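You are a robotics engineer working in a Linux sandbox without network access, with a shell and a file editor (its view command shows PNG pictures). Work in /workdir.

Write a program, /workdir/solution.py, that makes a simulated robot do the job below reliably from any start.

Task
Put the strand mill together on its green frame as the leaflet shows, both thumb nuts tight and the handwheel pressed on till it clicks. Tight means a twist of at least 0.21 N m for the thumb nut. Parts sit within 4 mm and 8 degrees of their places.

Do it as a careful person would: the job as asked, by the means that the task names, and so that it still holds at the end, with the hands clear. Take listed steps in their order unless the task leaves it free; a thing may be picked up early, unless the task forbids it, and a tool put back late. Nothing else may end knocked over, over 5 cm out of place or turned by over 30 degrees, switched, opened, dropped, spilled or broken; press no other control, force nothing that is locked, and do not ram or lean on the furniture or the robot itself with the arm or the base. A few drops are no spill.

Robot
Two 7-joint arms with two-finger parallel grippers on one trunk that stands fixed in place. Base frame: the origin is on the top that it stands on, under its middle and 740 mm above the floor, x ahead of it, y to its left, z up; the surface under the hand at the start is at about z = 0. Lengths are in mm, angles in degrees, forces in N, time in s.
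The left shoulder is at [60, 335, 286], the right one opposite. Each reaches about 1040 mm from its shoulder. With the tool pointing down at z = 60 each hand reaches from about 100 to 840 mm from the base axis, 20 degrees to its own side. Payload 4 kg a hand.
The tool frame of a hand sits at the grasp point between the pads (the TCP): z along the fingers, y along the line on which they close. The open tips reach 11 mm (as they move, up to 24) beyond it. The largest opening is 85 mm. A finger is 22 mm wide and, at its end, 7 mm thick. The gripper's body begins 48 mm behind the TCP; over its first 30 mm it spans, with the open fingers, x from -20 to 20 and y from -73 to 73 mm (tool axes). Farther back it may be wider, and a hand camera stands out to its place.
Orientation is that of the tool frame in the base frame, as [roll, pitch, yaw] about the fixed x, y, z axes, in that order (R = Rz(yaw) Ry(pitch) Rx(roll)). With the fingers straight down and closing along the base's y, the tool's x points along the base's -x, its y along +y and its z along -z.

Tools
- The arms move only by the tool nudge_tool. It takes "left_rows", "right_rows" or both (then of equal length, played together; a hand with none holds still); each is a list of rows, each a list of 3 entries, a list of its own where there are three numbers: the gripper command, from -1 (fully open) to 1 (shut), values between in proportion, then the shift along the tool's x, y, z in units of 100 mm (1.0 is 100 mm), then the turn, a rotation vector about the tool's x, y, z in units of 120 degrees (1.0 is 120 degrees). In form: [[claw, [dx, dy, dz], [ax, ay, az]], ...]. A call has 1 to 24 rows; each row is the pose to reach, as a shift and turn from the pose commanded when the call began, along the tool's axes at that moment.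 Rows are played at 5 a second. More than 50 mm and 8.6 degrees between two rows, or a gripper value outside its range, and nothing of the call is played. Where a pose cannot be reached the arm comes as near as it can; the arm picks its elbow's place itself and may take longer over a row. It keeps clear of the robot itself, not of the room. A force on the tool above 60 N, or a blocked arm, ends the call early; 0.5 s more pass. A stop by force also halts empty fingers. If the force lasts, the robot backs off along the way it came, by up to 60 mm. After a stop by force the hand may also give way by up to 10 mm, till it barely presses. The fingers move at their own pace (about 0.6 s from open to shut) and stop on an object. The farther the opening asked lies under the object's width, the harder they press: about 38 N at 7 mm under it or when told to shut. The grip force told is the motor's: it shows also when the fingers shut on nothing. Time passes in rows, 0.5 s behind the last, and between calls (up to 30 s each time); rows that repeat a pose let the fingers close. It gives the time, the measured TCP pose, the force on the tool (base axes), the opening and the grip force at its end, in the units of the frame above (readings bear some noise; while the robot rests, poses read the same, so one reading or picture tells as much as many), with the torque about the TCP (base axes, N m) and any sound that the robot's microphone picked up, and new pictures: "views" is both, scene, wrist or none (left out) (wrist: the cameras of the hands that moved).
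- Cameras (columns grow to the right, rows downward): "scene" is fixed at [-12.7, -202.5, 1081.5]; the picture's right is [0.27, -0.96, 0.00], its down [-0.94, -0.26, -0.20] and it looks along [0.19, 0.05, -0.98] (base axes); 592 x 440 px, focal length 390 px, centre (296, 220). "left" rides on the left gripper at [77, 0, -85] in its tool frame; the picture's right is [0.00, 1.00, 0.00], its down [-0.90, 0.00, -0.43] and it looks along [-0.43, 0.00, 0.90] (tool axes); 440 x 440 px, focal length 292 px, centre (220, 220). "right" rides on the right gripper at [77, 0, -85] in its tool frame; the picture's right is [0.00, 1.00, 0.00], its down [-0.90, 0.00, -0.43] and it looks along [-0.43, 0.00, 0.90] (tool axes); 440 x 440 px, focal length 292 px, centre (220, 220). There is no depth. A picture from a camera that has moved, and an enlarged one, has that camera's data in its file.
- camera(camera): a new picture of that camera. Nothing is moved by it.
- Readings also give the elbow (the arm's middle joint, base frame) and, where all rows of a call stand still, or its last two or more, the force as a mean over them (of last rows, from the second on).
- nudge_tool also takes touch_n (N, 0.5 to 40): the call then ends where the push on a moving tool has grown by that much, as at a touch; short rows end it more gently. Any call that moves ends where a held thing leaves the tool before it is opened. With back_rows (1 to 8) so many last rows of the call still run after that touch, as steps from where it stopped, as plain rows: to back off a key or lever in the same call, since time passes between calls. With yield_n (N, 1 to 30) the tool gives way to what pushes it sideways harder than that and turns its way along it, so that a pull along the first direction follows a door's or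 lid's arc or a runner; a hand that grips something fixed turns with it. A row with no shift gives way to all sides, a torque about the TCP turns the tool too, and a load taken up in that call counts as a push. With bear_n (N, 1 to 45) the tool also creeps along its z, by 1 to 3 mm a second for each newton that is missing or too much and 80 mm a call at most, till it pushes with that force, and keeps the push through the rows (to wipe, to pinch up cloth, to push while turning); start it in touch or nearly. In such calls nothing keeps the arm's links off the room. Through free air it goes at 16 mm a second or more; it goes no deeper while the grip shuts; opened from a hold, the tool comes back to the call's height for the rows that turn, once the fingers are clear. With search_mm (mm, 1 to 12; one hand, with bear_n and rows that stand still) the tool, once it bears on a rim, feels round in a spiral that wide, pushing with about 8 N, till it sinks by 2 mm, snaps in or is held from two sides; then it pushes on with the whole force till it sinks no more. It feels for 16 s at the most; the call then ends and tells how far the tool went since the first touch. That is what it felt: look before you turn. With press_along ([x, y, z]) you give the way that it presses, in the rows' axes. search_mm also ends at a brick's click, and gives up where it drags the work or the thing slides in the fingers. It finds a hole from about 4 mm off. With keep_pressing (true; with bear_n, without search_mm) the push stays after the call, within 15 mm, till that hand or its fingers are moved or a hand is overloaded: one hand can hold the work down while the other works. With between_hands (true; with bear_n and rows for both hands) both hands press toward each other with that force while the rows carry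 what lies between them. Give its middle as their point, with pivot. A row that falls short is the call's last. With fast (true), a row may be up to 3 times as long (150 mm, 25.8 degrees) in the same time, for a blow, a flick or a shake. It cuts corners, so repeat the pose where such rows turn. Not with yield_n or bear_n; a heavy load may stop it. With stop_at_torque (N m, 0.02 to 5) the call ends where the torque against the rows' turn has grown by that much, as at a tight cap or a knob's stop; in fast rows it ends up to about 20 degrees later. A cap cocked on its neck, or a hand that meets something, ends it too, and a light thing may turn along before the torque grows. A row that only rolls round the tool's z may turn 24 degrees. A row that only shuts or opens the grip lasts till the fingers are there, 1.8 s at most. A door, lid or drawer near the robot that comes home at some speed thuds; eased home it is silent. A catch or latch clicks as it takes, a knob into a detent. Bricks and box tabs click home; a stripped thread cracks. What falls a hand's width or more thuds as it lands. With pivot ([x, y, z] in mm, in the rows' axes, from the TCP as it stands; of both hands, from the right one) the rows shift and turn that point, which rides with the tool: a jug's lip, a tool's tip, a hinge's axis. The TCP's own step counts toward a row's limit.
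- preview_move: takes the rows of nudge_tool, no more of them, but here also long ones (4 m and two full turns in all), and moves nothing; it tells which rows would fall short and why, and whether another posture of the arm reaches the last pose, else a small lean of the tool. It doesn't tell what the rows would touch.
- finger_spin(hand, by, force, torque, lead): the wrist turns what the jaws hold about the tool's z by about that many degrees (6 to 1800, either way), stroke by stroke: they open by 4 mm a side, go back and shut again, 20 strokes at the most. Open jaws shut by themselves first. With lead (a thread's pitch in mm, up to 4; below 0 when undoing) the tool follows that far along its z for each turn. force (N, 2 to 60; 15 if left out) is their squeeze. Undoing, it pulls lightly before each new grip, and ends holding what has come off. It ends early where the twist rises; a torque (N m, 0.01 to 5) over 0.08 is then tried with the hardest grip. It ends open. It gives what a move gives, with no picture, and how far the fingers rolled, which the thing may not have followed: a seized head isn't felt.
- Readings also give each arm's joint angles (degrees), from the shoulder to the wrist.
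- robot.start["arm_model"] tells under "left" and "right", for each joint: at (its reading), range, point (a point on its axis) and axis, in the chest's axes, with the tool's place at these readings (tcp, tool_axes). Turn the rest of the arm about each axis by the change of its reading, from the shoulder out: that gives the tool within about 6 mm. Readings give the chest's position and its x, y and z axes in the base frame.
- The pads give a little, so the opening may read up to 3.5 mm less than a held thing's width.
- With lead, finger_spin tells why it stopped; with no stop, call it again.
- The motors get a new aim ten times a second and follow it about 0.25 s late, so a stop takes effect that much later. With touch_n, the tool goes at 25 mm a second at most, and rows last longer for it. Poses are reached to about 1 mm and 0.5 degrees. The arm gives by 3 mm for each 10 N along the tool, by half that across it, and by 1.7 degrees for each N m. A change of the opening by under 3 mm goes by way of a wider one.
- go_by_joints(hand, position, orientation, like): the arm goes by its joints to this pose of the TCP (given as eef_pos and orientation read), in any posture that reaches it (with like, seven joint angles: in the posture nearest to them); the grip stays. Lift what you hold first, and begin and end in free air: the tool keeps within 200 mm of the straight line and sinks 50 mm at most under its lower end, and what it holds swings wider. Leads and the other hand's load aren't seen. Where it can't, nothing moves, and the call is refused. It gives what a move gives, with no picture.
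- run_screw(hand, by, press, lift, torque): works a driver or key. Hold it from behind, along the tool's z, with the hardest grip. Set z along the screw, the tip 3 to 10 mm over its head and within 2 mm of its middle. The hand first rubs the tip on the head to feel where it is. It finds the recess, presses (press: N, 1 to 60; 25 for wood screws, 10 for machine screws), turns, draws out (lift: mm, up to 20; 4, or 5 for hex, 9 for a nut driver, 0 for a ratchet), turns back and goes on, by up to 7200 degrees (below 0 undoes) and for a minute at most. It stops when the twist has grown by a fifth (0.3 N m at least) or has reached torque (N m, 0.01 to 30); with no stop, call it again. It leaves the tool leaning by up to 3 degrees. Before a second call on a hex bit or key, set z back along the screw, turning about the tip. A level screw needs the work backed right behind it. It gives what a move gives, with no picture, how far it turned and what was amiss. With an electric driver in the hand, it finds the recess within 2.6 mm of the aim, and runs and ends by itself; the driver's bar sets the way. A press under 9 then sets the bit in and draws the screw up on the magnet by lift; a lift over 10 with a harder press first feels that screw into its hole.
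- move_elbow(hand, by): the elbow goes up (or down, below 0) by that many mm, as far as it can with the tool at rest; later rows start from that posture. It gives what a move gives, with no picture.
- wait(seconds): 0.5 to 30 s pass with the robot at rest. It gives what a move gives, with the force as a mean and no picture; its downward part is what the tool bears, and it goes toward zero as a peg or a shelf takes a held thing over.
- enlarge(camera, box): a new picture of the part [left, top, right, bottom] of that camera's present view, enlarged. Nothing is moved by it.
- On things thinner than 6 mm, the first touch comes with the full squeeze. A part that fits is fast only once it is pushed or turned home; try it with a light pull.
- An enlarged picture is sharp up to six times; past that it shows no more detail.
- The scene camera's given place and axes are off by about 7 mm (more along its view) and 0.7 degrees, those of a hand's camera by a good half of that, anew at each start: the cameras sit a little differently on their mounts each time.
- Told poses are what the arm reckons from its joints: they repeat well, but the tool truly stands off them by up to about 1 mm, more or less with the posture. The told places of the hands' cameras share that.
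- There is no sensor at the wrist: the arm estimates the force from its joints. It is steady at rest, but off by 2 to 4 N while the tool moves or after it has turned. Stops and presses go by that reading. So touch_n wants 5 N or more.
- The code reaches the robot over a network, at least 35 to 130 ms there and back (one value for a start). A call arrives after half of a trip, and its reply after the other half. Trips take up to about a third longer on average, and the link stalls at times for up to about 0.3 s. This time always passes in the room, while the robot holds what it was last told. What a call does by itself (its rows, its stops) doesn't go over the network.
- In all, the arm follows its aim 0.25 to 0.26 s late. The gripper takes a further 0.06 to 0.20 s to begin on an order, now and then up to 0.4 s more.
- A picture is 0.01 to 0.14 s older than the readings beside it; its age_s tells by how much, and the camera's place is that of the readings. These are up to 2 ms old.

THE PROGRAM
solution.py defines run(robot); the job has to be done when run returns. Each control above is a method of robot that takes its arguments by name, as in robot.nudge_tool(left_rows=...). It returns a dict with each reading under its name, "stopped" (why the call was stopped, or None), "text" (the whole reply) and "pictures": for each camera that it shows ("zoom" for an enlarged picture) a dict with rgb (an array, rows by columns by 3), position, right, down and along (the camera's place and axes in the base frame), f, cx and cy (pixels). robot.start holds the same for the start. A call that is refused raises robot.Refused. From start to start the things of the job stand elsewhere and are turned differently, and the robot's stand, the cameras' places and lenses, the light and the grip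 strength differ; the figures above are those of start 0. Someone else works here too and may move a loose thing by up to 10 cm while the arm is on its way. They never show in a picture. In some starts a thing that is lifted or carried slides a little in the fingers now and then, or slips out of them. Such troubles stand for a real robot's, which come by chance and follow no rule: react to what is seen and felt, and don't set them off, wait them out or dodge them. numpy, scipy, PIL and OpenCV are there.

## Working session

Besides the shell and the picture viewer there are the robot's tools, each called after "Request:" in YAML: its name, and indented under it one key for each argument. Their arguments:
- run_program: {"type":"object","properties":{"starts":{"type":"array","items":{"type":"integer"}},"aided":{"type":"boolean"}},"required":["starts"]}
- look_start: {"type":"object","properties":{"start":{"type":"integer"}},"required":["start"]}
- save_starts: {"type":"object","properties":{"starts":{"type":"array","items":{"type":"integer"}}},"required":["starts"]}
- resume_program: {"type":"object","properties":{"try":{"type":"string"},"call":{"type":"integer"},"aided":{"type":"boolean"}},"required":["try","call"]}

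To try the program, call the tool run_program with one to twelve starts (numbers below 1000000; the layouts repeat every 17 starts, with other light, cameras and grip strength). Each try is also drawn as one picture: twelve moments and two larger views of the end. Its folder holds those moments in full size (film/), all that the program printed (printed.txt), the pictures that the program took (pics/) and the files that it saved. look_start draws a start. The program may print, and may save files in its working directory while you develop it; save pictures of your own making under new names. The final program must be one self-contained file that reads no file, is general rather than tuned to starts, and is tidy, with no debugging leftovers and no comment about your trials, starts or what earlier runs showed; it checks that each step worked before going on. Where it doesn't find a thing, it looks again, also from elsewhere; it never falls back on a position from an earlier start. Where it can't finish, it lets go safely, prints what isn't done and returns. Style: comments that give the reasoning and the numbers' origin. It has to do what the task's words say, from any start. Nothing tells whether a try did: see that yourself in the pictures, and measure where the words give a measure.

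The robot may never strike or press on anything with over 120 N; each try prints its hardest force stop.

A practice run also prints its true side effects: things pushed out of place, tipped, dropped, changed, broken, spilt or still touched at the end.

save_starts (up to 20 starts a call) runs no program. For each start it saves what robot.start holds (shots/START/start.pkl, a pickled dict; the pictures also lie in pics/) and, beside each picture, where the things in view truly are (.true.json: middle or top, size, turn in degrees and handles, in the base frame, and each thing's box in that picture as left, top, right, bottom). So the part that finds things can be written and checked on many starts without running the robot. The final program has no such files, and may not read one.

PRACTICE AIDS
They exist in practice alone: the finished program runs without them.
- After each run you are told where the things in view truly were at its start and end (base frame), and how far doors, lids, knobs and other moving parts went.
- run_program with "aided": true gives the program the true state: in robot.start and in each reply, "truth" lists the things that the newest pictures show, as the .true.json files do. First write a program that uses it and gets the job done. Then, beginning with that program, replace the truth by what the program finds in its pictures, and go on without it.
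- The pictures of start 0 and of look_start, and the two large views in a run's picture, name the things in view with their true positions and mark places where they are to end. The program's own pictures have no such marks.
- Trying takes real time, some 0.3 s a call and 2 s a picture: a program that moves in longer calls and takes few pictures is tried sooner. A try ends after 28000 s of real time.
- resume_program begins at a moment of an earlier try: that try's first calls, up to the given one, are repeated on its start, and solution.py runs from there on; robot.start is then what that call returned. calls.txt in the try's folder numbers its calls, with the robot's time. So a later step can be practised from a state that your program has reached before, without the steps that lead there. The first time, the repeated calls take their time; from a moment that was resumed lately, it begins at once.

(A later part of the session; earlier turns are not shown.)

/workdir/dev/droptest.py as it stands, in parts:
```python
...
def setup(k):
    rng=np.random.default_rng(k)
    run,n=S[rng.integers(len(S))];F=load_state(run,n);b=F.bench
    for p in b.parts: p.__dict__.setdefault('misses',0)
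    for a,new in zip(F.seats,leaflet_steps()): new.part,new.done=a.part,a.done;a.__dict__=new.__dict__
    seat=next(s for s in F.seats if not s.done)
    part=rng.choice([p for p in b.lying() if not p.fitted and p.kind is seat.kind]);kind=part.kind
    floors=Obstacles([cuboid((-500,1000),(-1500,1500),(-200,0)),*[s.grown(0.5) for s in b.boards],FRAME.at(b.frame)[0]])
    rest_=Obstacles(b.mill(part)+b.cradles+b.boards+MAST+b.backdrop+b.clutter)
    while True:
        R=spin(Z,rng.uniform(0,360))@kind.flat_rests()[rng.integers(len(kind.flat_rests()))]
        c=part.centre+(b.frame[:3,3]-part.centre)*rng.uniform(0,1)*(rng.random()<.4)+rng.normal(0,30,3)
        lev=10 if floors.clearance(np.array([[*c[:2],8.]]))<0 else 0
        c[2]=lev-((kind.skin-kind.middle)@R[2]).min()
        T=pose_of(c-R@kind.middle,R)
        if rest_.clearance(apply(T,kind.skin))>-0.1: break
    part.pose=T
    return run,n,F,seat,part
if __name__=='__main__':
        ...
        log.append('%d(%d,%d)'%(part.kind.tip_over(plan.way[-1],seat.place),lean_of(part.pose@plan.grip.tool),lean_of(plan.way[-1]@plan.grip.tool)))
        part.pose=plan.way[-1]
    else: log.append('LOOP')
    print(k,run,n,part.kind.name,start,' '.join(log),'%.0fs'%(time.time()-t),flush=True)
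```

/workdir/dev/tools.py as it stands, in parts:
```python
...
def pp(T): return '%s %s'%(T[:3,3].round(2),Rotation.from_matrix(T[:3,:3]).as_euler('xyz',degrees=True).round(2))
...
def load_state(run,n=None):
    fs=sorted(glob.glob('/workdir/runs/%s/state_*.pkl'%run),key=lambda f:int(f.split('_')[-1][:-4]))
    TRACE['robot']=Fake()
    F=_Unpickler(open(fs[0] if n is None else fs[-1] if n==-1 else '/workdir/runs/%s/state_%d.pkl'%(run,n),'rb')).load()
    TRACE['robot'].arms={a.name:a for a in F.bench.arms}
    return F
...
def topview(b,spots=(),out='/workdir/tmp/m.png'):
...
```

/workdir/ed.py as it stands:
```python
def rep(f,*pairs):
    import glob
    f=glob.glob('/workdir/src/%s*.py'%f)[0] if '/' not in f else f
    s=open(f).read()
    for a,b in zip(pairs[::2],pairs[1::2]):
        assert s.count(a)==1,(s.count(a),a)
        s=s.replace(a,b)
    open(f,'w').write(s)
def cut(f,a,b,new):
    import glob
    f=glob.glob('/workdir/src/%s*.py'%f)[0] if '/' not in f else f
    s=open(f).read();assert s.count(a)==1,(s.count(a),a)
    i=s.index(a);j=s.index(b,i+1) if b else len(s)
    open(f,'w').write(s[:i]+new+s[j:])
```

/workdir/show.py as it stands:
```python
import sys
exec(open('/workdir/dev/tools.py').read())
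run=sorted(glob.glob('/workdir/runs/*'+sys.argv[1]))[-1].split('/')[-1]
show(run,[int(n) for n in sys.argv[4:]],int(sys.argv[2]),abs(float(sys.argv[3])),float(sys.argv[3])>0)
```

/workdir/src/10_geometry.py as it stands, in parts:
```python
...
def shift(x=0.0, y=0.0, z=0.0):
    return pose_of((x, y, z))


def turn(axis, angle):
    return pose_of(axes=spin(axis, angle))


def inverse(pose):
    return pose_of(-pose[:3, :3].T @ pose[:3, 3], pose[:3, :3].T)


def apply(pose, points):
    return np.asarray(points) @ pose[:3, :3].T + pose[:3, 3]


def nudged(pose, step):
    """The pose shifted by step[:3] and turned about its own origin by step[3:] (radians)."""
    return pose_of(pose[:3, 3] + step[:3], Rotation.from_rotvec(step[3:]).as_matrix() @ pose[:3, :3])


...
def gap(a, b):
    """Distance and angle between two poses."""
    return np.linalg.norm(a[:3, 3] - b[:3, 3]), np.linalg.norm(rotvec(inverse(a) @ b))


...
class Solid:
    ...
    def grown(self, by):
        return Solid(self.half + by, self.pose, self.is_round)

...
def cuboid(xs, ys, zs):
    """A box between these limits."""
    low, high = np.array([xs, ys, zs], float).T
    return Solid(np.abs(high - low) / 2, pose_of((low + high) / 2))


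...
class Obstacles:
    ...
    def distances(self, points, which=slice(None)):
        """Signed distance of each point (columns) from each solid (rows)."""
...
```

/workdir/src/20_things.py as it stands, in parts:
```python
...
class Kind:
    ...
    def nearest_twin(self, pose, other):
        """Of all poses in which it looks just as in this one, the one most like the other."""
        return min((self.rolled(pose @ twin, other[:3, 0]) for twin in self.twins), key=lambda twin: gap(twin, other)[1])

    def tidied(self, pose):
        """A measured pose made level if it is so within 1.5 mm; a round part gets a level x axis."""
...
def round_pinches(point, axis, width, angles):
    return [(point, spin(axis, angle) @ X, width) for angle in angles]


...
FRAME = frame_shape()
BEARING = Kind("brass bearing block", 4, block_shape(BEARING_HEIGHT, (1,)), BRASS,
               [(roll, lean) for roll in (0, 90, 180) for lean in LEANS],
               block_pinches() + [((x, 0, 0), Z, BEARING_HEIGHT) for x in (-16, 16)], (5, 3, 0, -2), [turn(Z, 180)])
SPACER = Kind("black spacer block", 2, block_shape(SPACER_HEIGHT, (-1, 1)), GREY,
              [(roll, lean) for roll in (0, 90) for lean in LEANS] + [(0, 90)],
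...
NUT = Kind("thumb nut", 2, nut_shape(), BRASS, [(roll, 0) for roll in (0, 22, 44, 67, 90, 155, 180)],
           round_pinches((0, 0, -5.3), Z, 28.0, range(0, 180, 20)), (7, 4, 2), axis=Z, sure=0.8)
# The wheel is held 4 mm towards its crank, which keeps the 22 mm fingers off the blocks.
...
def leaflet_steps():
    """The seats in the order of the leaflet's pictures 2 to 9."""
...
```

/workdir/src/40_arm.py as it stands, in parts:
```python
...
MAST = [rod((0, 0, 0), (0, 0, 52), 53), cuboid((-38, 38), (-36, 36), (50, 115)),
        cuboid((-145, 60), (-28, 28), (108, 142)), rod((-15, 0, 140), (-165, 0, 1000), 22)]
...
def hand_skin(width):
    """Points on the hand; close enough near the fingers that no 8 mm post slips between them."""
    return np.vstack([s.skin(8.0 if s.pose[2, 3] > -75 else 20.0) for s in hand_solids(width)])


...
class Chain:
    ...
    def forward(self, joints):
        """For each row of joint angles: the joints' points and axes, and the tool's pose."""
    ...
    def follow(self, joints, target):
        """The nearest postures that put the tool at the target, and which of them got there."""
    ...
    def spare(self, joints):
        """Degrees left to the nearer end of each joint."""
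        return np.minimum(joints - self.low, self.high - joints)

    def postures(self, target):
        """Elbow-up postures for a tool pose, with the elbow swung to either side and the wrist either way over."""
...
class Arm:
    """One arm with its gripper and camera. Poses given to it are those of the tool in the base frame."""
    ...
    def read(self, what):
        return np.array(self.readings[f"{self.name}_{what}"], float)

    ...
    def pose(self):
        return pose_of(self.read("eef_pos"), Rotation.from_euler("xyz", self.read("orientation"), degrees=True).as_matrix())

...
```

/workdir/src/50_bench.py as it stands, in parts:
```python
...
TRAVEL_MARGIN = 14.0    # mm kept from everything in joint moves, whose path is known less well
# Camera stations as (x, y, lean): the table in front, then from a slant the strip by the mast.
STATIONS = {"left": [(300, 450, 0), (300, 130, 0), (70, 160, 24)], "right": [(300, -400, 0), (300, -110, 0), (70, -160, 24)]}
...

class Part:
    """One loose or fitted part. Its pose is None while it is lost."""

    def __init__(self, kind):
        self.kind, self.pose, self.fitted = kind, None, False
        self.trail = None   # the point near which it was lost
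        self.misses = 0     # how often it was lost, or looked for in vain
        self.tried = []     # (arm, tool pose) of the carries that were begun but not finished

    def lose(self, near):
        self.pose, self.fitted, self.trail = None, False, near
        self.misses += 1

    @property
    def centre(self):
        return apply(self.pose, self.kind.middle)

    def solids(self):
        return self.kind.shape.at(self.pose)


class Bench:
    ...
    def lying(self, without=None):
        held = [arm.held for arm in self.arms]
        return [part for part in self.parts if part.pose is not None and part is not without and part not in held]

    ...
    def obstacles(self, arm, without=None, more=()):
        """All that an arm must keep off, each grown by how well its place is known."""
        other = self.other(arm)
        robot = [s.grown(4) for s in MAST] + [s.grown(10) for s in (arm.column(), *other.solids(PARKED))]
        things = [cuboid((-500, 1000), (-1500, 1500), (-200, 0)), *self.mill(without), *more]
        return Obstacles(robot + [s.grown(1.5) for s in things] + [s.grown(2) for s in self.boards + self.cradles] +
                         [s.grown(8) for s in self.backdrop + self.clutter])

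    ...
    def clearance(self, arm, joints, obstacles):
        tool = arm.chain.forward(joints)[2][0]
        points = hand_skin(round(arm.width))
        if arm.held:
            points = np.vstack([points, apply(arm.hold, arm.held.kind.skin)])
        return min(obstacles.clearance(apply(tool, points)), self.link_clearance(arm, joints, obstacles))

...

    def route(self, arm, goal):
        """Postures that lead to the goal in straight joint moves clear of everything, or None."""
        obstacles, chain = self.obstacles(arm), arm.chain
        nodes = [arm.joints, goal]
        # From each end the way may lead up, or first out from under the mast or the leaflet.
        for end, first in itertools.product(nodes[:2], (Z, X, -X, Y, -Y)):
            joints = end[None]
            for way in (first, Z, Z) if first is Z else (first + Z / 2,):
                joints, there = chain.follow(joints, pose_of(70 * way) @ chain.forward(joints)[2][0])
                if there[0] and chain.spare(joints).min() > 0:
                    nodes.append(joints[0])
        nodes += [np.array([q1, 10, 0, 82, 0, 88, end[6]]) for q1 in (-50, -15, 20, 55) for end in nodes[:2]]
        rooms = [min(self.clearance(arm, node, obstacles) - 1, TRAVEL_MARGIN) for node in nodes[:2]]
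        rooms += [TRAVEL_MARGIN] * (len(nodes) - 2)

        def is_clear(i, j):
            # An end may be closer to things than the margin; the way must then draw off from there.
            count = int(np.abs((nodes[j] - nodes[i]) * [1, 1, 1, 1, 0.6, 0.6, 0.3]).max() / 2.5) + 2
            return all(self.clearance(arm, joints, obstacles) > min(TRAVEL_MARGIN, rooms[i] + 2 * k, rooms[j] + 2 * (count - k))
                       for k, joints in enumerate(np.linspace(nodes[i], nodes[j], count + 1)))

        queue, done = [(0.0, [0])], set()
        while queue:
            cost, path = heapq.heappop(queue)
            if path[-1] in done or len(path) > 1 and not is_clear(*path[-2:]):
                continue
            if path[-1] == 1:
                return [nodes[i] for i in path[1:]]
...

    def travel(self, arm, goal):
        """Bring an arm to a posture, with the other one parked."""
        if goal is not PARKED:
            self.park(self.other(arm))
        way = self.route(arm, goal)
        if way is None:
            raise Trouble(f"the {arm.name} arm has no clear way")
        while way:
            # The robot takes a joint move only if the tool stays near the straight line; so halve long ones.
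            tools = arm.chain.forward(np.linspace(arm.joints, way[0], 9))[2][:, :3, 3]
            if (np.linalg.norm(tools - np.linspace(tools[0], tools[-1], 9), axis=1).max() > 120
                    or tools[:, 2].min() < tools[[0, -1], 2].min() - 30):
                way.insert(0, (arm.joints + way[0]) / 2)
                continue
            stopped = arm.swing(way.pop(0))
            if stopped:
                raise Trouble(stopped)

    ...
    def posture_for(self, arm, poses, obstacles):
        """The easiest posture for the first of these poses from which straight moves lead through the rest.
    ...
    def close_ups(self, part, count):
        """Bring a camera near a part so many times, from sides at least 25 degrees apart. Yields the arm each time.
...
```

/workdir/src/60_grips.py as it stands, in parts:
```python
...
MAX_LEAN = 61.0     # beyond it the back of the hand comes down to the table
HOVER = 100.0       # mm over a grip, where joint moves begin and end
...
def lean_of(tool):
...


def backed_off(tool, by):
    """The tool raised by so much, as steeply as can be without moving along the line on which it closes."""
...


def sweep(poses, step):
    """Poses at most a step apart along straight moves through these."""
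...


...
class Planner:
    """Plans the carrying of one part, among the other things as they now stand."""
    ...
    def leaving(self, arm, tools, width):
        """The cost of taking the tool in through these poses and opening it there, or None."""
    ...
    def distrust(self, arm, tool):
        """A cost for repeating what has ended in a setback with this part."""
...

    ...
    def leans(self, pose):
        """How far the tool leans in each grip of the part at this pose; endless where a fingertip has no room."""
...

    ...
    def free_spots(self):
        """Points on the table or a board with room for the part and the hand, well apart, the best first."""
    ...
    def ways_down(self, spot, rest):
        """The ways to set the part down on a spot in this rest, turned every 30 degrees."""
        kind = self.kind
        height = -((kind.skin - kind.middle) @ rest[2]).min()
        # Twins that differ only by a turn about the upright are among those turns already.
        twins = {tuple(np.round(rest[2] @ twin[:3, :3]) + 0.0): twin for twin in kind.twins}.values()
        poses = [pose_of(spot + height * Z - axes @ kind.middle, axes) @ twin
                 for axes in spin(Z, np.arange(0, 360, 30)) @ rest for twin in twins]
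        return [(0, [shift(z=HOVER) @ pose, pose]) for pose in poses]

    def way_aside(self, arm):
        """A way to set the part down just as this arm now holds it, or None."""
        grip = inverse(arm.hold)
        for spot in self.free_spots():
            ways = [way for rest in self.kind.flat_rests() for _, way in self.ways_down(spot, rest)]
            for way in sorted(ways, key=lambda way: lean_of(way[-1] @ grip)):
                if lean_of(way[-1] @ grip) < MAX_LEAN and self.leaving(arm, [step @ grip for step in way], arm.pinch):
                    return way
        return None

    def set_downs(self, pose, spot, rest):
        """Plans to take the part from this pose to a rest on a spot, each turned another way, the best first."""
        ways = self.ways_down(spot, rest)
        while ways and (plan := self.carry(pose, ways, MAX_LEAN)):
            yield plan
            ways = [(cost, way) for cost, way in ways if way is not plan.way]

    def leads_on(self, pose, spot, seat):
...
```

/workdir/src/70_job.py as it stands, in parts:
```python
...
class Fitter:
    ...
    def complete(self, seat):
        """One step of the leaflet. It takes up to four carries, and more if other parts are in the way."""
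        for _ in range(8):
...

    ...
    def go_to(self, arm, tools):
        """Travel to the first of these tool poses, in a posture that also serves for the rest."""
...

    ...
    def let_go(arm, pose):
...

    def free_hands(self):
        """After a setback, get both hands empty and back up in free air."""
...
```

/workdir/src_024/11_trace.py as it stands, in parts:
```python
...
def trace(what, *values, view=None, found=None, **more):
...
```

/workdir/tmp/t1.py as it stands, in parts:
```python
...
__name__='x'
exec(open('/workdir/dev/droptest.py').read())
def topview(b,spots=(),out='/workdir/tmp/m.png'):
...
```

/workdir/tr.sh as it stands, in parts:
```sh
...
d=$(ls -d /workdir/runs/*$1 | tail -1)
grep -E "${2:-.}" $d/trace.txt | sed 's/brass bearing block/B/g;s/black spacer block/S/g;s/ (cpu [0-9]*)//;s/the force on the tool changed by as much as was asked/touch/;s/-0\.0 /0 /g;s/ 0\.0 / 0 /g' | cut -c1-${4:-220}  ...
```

View /workdir/tmp/m.png

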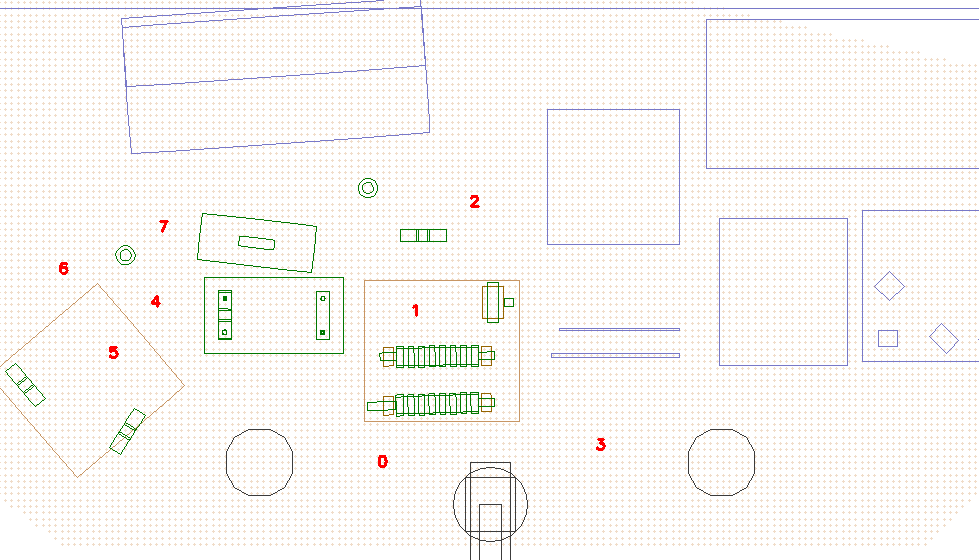

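```bash
cd /workdir && cat > tmp/t3.py <<'E'
exec(open('/workdir/dev/tools.py').read())
F=load_state('025_start10',-1);b=F.bench
part=[p for p in b.lying() if p.kind is NUT and not p.fitted][0]
P=Planner(b,part);L=P.leans(part.pose);print(pp(part.pose),pp(b.frame),(L<61).sum())
from collections import Counter
C=Counter()
for g in np.where(L<61)[0]:
    grip=P.grips[g];tool=part.pose@grip.tool
    for arm in b.arms:
        ob=P.around[arm];way=sweep([tool,backed_off(tool,HOVER)],12)
        why='ok'
        for w in (28,35):
            for t in way:
                d=ob.distances(apply(t,hand_skin(w))).min(1)
                if d.min()<0 and why=='ok': why='%d hit %s'%(w,ob.centre[d.argmin()].round())
        if why=='ok' and not b.posture_for(arm,[way[-1],tool],ob): why='posture'
        if why in('ok','posture'): why+=' %d'%(round(np.degrees(np.arcsin(-tool[1,2]))/10)*10)
        C[arm.name,why]+=1
for k,v in sorted(C.items()): print(k,v)
sp=P.free_spots();print(np.array(sp));topview(b,sp)
E
python3 tmp/t3.py
```

```text
[266.33 210.37  13.7 ] [-90.     0.   179.87] [269.69 109.85   0.  ] [0.   0.   0.01] 328
('left', '28 hit [ 250.    0. -100.]') 13
('left', '28 hit [246. 180.  77.]') 2
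('left', '28 hit [246. 180. 111.]') 14
('left', '28 hit [246. 180. 120.]') 1
('left', '28 hit [250. 180.  64.]') 13
('left', '28 hit [250. 180.  88.]') 3
('left', '28 hit [270. 110.   5.]') 50
('left', '28 hit [270. 110.  49.]') 7
('left', '28 hit [270. 110.  80.]') 72
('left', '28 hit [270. 110. 112.]') 6
('left', '28 hit [270. 180.  22.]') 2
('left', '28 hit [270. 180.  64.]') 2
('left', '28 hit [290. 180.  64.]') 16
('left', '28 hit [290. 180.  88.]') 6
('left', '28 hit [297. 333.   0.]') 35
('left', '35 hit [270. 110.   5.]') 4
('left', '35 hit [297. 333.   0.]') 2
('left', 'ok 40') 2
('left', 'ok 50') 7
('left', 'ok 60') 2
('left', 'posture 10') 15
('left', 'posture 20') 16
('left', 'posture 30') 16
('left', 'posture 40') 16
('left', 'posture 50') 6
('right', '28 hit [ 250.    0. -100.]') 13
('right', '28 hit [246. 180.  77.]') 2
('right', '28 hit [246. 180. 111.]') 14
('right', '28 hit [246. 180. 120.]') 1
('right', '28 hit [250. 180.  64.]') 13
('right', '28 hit [250. 180.  88.]') 3
('right', '28 hit [270. 110.   5.]') 50
('right', '28 hit [270. 110.  49.]') 7
('right', '28 hit [270. 110.  80.]') 72
('right', '28 hit [270. 110. 112.]') 6
('right', '28 hit [270. 180.  22.]') 2
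('right', '28 hit [270. 180.  64.]') 2
('right', '28 hit [290. 180.  64.]') 16
('right', '28 hit [290. 180.  88.]') 6
('right', '28 hit [297. 333.   0.]') 35
('right', '35 hit [270. 110.   5.]') 4
('right', '35 hit [297. 333.   0.]') 2
('right', 'ok 10') 15
('right', 'ok 20') 12
('right', 'posture 20') 4
('right', 'posture 30') 16
('right', 'posture 40') 18
('right', 'posture 50') 13
('right', 'posture 60') 2
[[ 396.  108.    0.]
 [ 144.   60.    0.]
 [ 396.  180.    0.]
 [ 264.  -96.   10.]
 [ 384.  -72.    0.]
 [ 396.   36.    0.]
 [ 336.  276.   10.]
 [ 336. -132.    0.]]
```

```bash
cd /workdir && python3 - <<'E'
from ed import *
rep('20','round_pinches((0, 0, -5.3), Z, 28.0, range(0, 180, 20))','round_pinches((0, 0, -5.3), Z, 28.0, range(0, 180, 15))')
rep('60','''        # Twins that differ only by a turn about the upright are among those turns already.
        twins = {tuple(np.round(rest[2] @ twin[:3, :3]) + 0.0): twin for twin in kind.twins}.values()
''','''        twins = kind.twins if kind.axis is None else [turn(kind.axis, roll) for roll in range(0, 360, 30)]
        # Twins that differ only by a turn about the upright are among those turns already.
        twins = {tuple(np.round(rest[2] @ twin[:3, :3], 2)): twin for twin in twins}.values()
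''','''            ways = [(cost, way) for cost, way in ways if way is not plan.way]
''','''            ways = [(cost, way) for cost, way in ways if gap(self.kind.nearest_twin(way[-1], plan.way[-1]), plan.way[-1])[1] > 1]
''','''                if lean_of(way[-1] @ grip) < MAX_LEAN and self.leaving(arm, [step @ grip for step in way], arm.pinch):
                    return way
''','''                tools = [step @ grip for step in way]
                if lean_of(tools[-1]) < MAX_LEAN and not self.distrust(arm, tools[-1]) and self.leaving(arm, tools, arm.pinch):
                    self.part.tried.append((arm, tools[-1]))
                    return way
''')
rep('50','''        robot = [s.grown(4) for s in MAST] +''','''        robot = [BEHIND_MAST] + [s.grown(4) for s in MAST] +''',
'''# Camera stations''','''BEHIND_MAST = cuboid((-400, -80), (-200, 200), (0, 1000))   # kept out of: an arm would have to swing through the mast
# Camera stations''')
rep('dev/droptest.py',"    part.pose=T\n","    part.pose=kind.tidied(T)\n","        part.pose=plan.way[-1]\n","        part.pose=part.kind.tidied(nudged(plan.way[-1],np.r_[0,0,0,np.random.normal(0,.002,3)]))\n")
E
cat > dev/jobtest.py <<'E'
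# whole job, planning and routes only
exec(open('/workdir/dev/tools.py').read())
import warnings;warnings.simplefilter('ignore')
def setw(arm,w): arm.opening=w;arm.readings[arm.name+'_grip_width']=w
Arm.open_to=setw
def fake_take(self,plan):
    arm,part,grip=plan.arm,plan.part,plan.grip
    part.tried+=[(arm,part.pose@grip.tool),(arm,plan.way[-1]@grip.tool)]
    setw(arm,plan.opening);self.go_to(arm,[backed_off(part.pose@grip.tool,HOVER),part.pose@grip.tool])
    LOG.append('%s%s%d/%d%s'%(part.kind.name[:2] if part.kind is not CUR[0].kind else '',arm.name[0].upper(),round(lean_of(part.pose@grip.tool)),round(lean_of(plan.way[-1]@grip.tool)),'!%.0f'%grip.cost if grip.cost>=3.5 else ''))
    setw(arm,grip.width);arm.held,arm.hold,arm.pinch=part,inverse(grip.tool),grip.width
def fake_down(self,arm,way):
    self.go_to(arm,[s@inverse(arm.hold) for s in way]);k=arm.held.kind
    self.let_go(arm,k.tidied(nudged(way[-1],np.r_[np.random.normal(0,1,2),0,np.random.normal(0,.002,3)])))
def fake_install(self,plan,seat):
    arm=plan.arm;self.go_to(arm,[s@inverse(arm.hold) for s in plan.way]);self.let_go(arm,plan.way[-1]);plan.part.fitted=True;seat.part=plan.part
def fake_finish(self,seat):
    seat.done=True
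    n=len(list(self.bench.close_ups(seat.part,3)))
    if n<3: LOG.append('fin%d'%n)
def fake_inspect(self,part):
    n=len(list(self.close_ups(part,2)))
    if n<2: LOG.append('views%d'%n)
Fitter.take,Fitter.set_down,Fitter.install,Fitter.finish,Bench.inspect=fake_take,fake_down,fake_install,fake_finish,fake_inspect
Arm.withdraw=lambda s:None
_h=Arm.is_holding;Arm.is_holding=lambda s:s.held is not None
for run in sys.argv[1:]:
    run=sorted(glob.glob('/workdir/runs/*'+run))[-1].split('/')[-1]
    n=next(int(l.split('(cpu')[0].split()[-2]) for l in open('/workdir/runs/%s/trace.txt'%run) if l.startswith('STEP'))
    F=load_state(run,n);F.seats=leaflet_steps();t=time.time();LOG=[];CUR=[None]
    for p in F.bench.parts: p.__dict__.setdefault('misses',0)
    for seat in F.seats:
        CUR[0]=seat
        for k in range(4):
            try: F.free_hands();F.complete(seat);break
            except Trouble as e: LOG.append('<<%s>>'%e)
        else: LOG.append('FAIL');break
        LOG.append('|')
    print(run,*LOG,'%.0fs'%(time.time()-t),flush=True)
E
export OMP_NUM_THREADS=1 OPENBLAS_NUM_THREADS=1; (timeout 550 python3 dev/jobtest.py start6 start0 start1 start2 start3 start5 start7 start8 > tmp/d1.txt 2>&1 &) ; timeout 550 python3 dev/jobtest.py start10 start9 start11 start12 start13 start14 start15 start16 > tmp/d2.txt 2>&1; sleep 20; cat tmp/d1.txt tmp/d2.txt
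```

```text
025_start6 blR6/15 R20/20 L5/5 | R0/0 | R4/5 | L15/15 | R0/0 | R0/0 | L0/0 | L0/0 | L2/0 | L0/0 | R0/0 | R10/10 | 37s
025_start0 thL0/0 L0/0 | L0/0 | L4/5 | L0/0 | R0/0 | R15/0 | R0/0 | R0/0 | R0/0 | L0/0 | L0/0 | R18/18 | 24s
024_start1 blL0/0 R0/0 | R0/0 | L0/0 | L0/0 | L35/35 L0/0 | L0/0 | L0/0 | L0/0 | R0/0 | R0/0 | L0/0 | L10/10 | 30s
024_start2 thR0/0 R11/0 | L0/0 | L0/0 | R0/0 | L20/20!4 | L0/0 | R20/20 | L5/0 | R0/0 | R0/0 | R0/0 | L10/10 | 26s
024_start3 R11/25!4 R0/0 | L0/0 | L21/15 | L0/0 | L0/0 | R15/0 | R0/0 | R5/5 | R0/0 | <<the left arm has no clear way>> <<the left arm has no clear way>> <<the left arm has no clear way>> <<the left arm has no clear way>> FAIL 67s
024_start5 blR0/0 L0/0 | L0/0 | L0/0 | R0/0 | R10/10 | L0/0 | R0/0 | L0/0 | R0/0 | R0/0 | L0/0 | R5/5 | 22s
025_start10 R18/5 | R0/0 | L0/0 | L5/5 | L0/0 | L2/0 | R15/15 | L3/0 L0/0 | L0/0 | R0/0 | R10/10 <<the left arm has no clear way>> <<the left arm has no clear way>> L30/60 L0/0 | L10/10 | 35s
025_start9 blL0/0 L0/0 | R0/0 | L1/0 | R0/0 | R0/0 | L0/0 | R0/0 | L0/0 | L0/0 | L36/10 | R0/0 | R10/10 | 25s
025_start11 blR3/0 thR0/0 R0/0 | R0/0 | L0/0 | L0/0 | R0/0 | R0/0 | R0/0 | L0/0 | R1/0 | L0/0 | L0/0 | R10/10 | 16s
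025_start12 R0/0 | R6/0 | L0/0 | R0/0 | L0/0 | L0/0 | L0/0 | R5/5 | R0/0 | L0/0 | R0/0 | R10/10 | 16s
025_start13 L0/0 | R0/0 R50/40 R0/0 | L0/0 | R0/0!5 | R0/0 | L0/0 | R0/0 | R0/0 | L1/0 | L0/0 | R0/0 | R18/18 | 26s
025_start14 R0/0!4 | R0/0 | L0/0 | R0/0 | R0/0 | L1/0 | L1/5!5 L4/5 | L0/0 | R1/0 | R0/0 | L0/0 | L10/10 | 22s
025_start15 thR0/0 R10/10 | R0/0 | L0/0 | R0/0 | L20/20!4 | R0/0 | R5/5 | L0/0 | R0/0 | R0/0 | L0/0 | R10/10 | 25s
025_start16 blR3/0 R0/0 | R0/0 | L0/0 | R0/0 | L0/0 | R0/0 | R1/5 R0/0 | L3/0 | R2/0 | R0/0 | L5/5 | R10/10 | 22s
```

```bash
cd /workdir && python3 - <<'E'
from ed import *
cut('50','    def route(self, arm, goal):','    def travel(','''    def route(self, arm, goal):
        """Postures that lead to the goal in straight joint moves clear of everything, or None."""
        obstacles, chain, ends = self.obstacles(arm), arm.chain, [arm.joints, goal]
        rooms = [self.clearance(arm, end, obstacles) - 1 for end in ends]

        def is_clear(a, b):
            # An end may be closer to things than the margin; the way must then draw off from there.
            return all(self.clearance(arm, joints, obstacles)
                       > min(TRAVEL_MARGIN, *[room + 0.8 * sway(joints, end) for room, end in zip(rooms, ends)])
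                       for joints in np.linspace(a, b, int(sway(a, b) / 2.5) + 3))

        # Mostly it is enough to rise at either end, and to pass through a posture high over the table.
        vias = [np.array([q1, 10, 0, 82, 0, 88, end[6]]) for q1 in (-50, -15, 20, 55) for end in ends]
        for end, height in itertools.product(ends, (70, 140, 210)):
            joints, there = chain.follow(end[None], shift(z=height) @ chain.forward(end)[2][0])
            vias += list(joints[there & (chain.spare(joints).min(1) > 2)])
        return (shortest_way(ends + vias, is_clear)
                or shortest_way(ends + grope(ends, vias, (chain.low + 5, chain.high - 5), is_clear), is_clear))

''')
rep('50','''class Part:
''','''def sway(a, b):
    """How far apart two postures are, in degrees of the shoulder; the wrist's joints move the hand less."""
    return np.abs((a - b) * [1, 1, 1, 1, 0.6, 0.6, 0.3]).max()


def shortest_way(postures, is_clear):
    """The shortest chain of clear moves from the first posture to the second, by way of any of the others; or None."""
    queue, done = [(0.0, [0])], set()
    while queue:
        _, path = heapq.heappop(queue)
        if path[-1] in done or len(path) > 1 and not is_clear(postures[path[-2]], postures[path[-1]]):
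            continue
        if path[-1] == 1:
            return [postures[i] for i in path[1:]]
        done.add(path[-1])
        for j in set(range(len(postures))) - done:
            length = np.linalg.norm(np.diff([postures[i] for i in (*path, j, 1)], axis=0), axis=1).sum()
            heapq.heappush(queue, (length + 10 * len({*path, j, 1}), path + [j]))
    return None


def grope(ends, vias, limits, is_clear):
    """Postures that link two ends through a tight place: trees of short moves grow from both at random till they meet."""
    random, trees = np.random.default_rng(0), [[[end]] for end in ends]
    for _ in range(1500):
        trees.reverse()
        aim = np.clip(random.normal(random.choice(ends + vias), 25), *limits)
        path = min(trees[0], key=lambda path: sway(path[-1], aim))
        new = path[-1] + (aim - path[-1]) * min(1, 12 / sway(path[-1], aim))
        if is_clear(new, path[-1]):
            trees[0].append(path + [new])
            other = min(trees[1], key=lambda path: sway(path[-1], new))
            if is_clear(other[-1], new):
                return path[1:] + [new] + other[1:]
    return []


class Part:
''')
E
cat >> dev/jobtest.py <<'E'
E
sed -i 's/^for run in sys.argv\[1:\]:/_g=grope\ndef grope(ends,*a):\n    t=time.time();r=_g(ends,*a);LOG.append("grope%d(%.0fs)"%(len(r),time.time()-t)+("" if r else str(np.round(ends))));return r\n&/' dev/jobtest.py
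export OMP_NUM_THREADS=1 OPENBLAS_NUM_THREADS=1; (timeout 550 python3 dev/jobtest.py start3 start6 start0 start7 start8 > tmp/d1.txt 2>&1 &) ; timeout 550 python3 dev/jobtest.py start10 start13 start14 start15 start16 > tmp/d2.txt 2>&1; sleep 40; cat tmp/d1.txt tmp/d2.txt
```

```text
024_start3 R11/25!4 R0/0 | L0/0 | L21/15 | L0/0 | L0/0 | R15/0 grope8(0s) grope6(0s) | R0/0 | R5/5 | R0/0 | grope2(0s) L5/5 grope1(0s) | R0/0 | R11/18 | 54s
025_start6 blR6/15 R20/20 L5/5 | R0/0 | R4/5 | L15/15 | R0/0 | R0/0 | L0/0 | L0/0 | L2/0 | L0/0 | R0/0 | R10/10 | 28s
025_start0 thL0/0 L0/0 | L0/0 | L4/5 | L0/0 | R0/0 | R15/0 | R0/0 | R0/0 | R0/0 | L0/0 | L0/0 | R18/18 | 24s
025_start7 thL0/0 L11/0 | R0/0 | L3/5 | L0/0 | L0/0 | L5/5 | R0/0 | L0/0 | R0/0 | L0/0 | R0/0 | R18/18 | 19s
025_start8 blL0/0 L0/0 | R0/0 | L2/5 | L0/0 | L0/0 | R15/0 | R0/0 | L0/0 | R0/0 | L0/0 | R0/0 | R18/18 | 18s
025_start7 thL0/0 L11/0 | R0/0 | L3/5 | L0/0 | L0/0 | L5/5 | R0/0 | L0/0 | R0/0 | L0/0 | R0/0 | R18/18 | 17s
025_start8 blL0/0 L0/0 | R0/0 | L2/5 | R0/0 | L0/0 | R15/0 | R0/0 | L0/0 | R0/0 | L0/0 | R0/0 | R18/18 | 35s
025_start10 R18/5 | R0/0 | L0/0 | L5/5 | L0/0 | L2/0 | R15/15 | L3/0 L0/0 | L0/0 | R0/0 | R10/10 grope8(0s) L60/30 grope8(0s) R0/0 | L10/10 | 40s
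025_start13 L0/0 | R0/0 R50/40 R0/0 | L0/0 | R0/0!5 | R0/0 | L0/0 | R0/0 | R0/0 | L1/0 | L0/0 | R0/0 | R18/18 | 27s
025_start14 R0/0!4 | R0/0 | L0/0 | R0/0 | R0/0 | L1/0 | L1/5!5 L4/5 | L0/0 | R1/0 | R0/0 | L0/0 | L10/10 | 21s
025_start15 thR0/0 R10/10 | R0/0 | L0/0 | R0/0 | L20/20!4 | R0/0 | R5/5 | L0/0 | R0/0 | R0/0 | L0/0 | R10/10 | 20s
025_start16 blR3/0 R0/0 | R0/0 | L0/0 | R0/0 | L0/0 | R0/0 | R1/5 R0/0 | L3/0 | R2/0 | R0/0 | L5/5 | R10/10 | 17s
```

```bash
cd /workdir && grep -B9 -A12 "shifted in" runs/025_start8/trace.txt | sed 's/ (cpu [0-9]*)//;s/black spacer block/S/' | cut -c1-190; echo; grep -B7 -A1 "slid too" runs/025_start15/trace.txt | sed 's/ (cpu [0-9]*)//;s/black spacer block/S/' | cut -c1-190; echo; grep -B3 -A12 "not seen where" runs/025_start6/trace.txt | sed 's/ (cpu [0-9]*)//;s/brass bearing block/B/g' | cut -c1-150
```

```text
inspect S <161.4 -122.1 13.1 | 0.0 0.0 93.2> <161.1 -118.5 14.4 | 0.7 -0.2 93.4> #67
inspect S <161.4 -122.1 13.1 | 0.0 0.0 93.2> <161.2 -119.9 12.9 | 178.8 -2.5 -87.0> #68
inspected <161.2 -119.1 15.5 | 0.0 0.0 93.2> -0.89
plan S left <-0.0 0.0 26.0 | 180.0 0.0 180.0> 18.00 36.00 0.00 0.00 <270.6 -159.6 64.5 | 0.0 0.0 -179.9>
approach 90.00 <161.5 -119.1 15.1 | 0.0 -0.0 93.3> 1.00 #69
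approach 45 <161.7 -118.8 14.8 | -0.0 -0.1 93.3> 1.00 #70
shut 18.00 18.00 <161.9 -118.8 41.1 | -179.9 0.2 -86.5> <161.8 -118.9 40.8 | -180.0 0.1 -86.7> [-1.00 -0.70 1.40]
call 275 nudge_tool  [heard: thud]
hold <1.0 -0.2 -0.1 | -0.1 1.1 0.6> [0.20 0.20 0.20 0.18 0.18 0.25 0.11 0.15] 15.90 #71
TROUBLE the S has shifted in the fingers
try 276
call 277 nudge_tool stopped in row 2 (left hand): the held thing left the tool []
search [181.17 -108.63 10.00] [65.11 31.66] [S] [black spacer block <180.8 -109.4 7.1 | 87.8 0.6 71.6>] #72
inspect S <180.8 -109.4 7.1 | 90.0 0.0 71.6> <181.0 -107.7 8.0 | 90.3 0.0 71.8> #73
inspect S <180.8 -109.4 7.1 | 90.0 0.0 71.6> <181.1 -108.5 7.9 | -89.9 -0.2 -108.7> #74
inspected <181.0 -108.1 9.0 | 90.0 -0.0 71.5> -0.59
plan S left <0.0 11.3 -0.0 | 90.0 90.0 0.0> 66.00 84.00 0.00 0.00 <204.0 96.0 9.0 | 90.0 0.0 120.0>
approach 90.00 <180.7 -108.7 8.4 | 90.1 -0.1 71.8> 0.98 #75
approach 45 <180.5 -108.6 8.3 | 90.1 -0.0 71.7> 0.95 #76
shut 66.10 66.00 <180.6 -108.4 20.0 | 180.0 -0.1 161.8> <180.5 -108.7 19.6 | 180.0 -0.1 161.7> [-1.90 1.80 -0.20]
hold <-0.3 -0.6 1.9 | 0.5 -0.5 -0.6> [0.94 0.94 0.94 0.94 0.94 0.94 0.61 0.70] 66.10 #77
hold <0.1 0.0 0.1 | 0.0 -0.5 -0.1> [0.93 0.93 0.93 0.93 0.93 0.93 0.52 0.93] 66.10 #78

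plan S left <0.0 -13.1 12.6 | 180.0 20.0 -90.0> 66.00 84.00 20.00 20.00 <269.8 -60.0 64.5 | 0.0 0.0 -180.0>
approach 90.00 <106.4 -45.7 14.6 | 0.4 -0.1 52.6> 0.99 #69
approach 45 <106.0 -45.8 14.8 | 0.6 -0.1 52.6> 0.98 #70
shut 65.90 66.00 <116.6 -54.2 27.7 | -179.7 20.4 -37.3> <116.5 -53.9 27.3 | -179.8 20.6 -37.4> [1.00 -1.20 0.20]
hold <1.3 0.4 -4.5 | -0.1 20.2 -0.2> [0.64 0.28 0.24 0.49 0.31 0.56 0.33 0.64] 65.90 #71
hold <-2.8 0.3 2.2 | 0.2 14.2 0.1> [0.68 0.53 0.54 0.54 0.43 0.68 0.35 0.64] 65.90 #72
sight <-0.1 -0.4 0.0 | -0.0 0.0 -0.0> 0.89 #73
TROUBLE the S has slid too far in the fingers
try 275

plan B right <17.7 0.0 18.9 | 180.0 5.0 0.0> 18.00 36.00 5.00 5.00 <60.0 156.0 7.5 | 0.0 0.0 -150.0>
approach 90.00 <151.5 302.2 6.6 | 0.0 -0.1 36.2> 0.99 #25
approach 45 <151.8 302.5 6.5 | 0.0 -0.1 36.2> 0.01 #26
TROUBLE the B is not seen where it lay
try 133
gone B <151.5 302.2 6.6 | 0.0 -0.1 36.2> #27
search [134.19 370.39 10.00] [68.20 25.02] [B] None #28
TROUBLE the B no longer lies where it did
try 139
search [134.92 374.38 10.00] [57.07 16.36] [B] None #29
search [133.48 371.45 10.00] [60.73 22.99] [B] None #30
search [139.21 375.47 10.00] [46.71 19.36] [B] None #31
search [137.20 375.23 10.00] [58.63 18.72] [B] None #32
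search [212.57 -157.87 10.00] [12.09 123.92] [B] None #33
search [135.46 372.01 10.00] [56.87 22.72] [B] None #34
inspect B <415.2 654.6 5.1 | 0.0 -0.0 28.8> <415.6 653.3 6.1 | 2.5 -0.4 -151.2> #35
```

```bash
cd /workdir && python3 show.py 025_start15 2 1.3 71 72 && cp tmp/m.png tmp/m1.png && python3 show.py 025_start6 3 0.8 26 28 29 30 31 34
```

```text
(no output)
```

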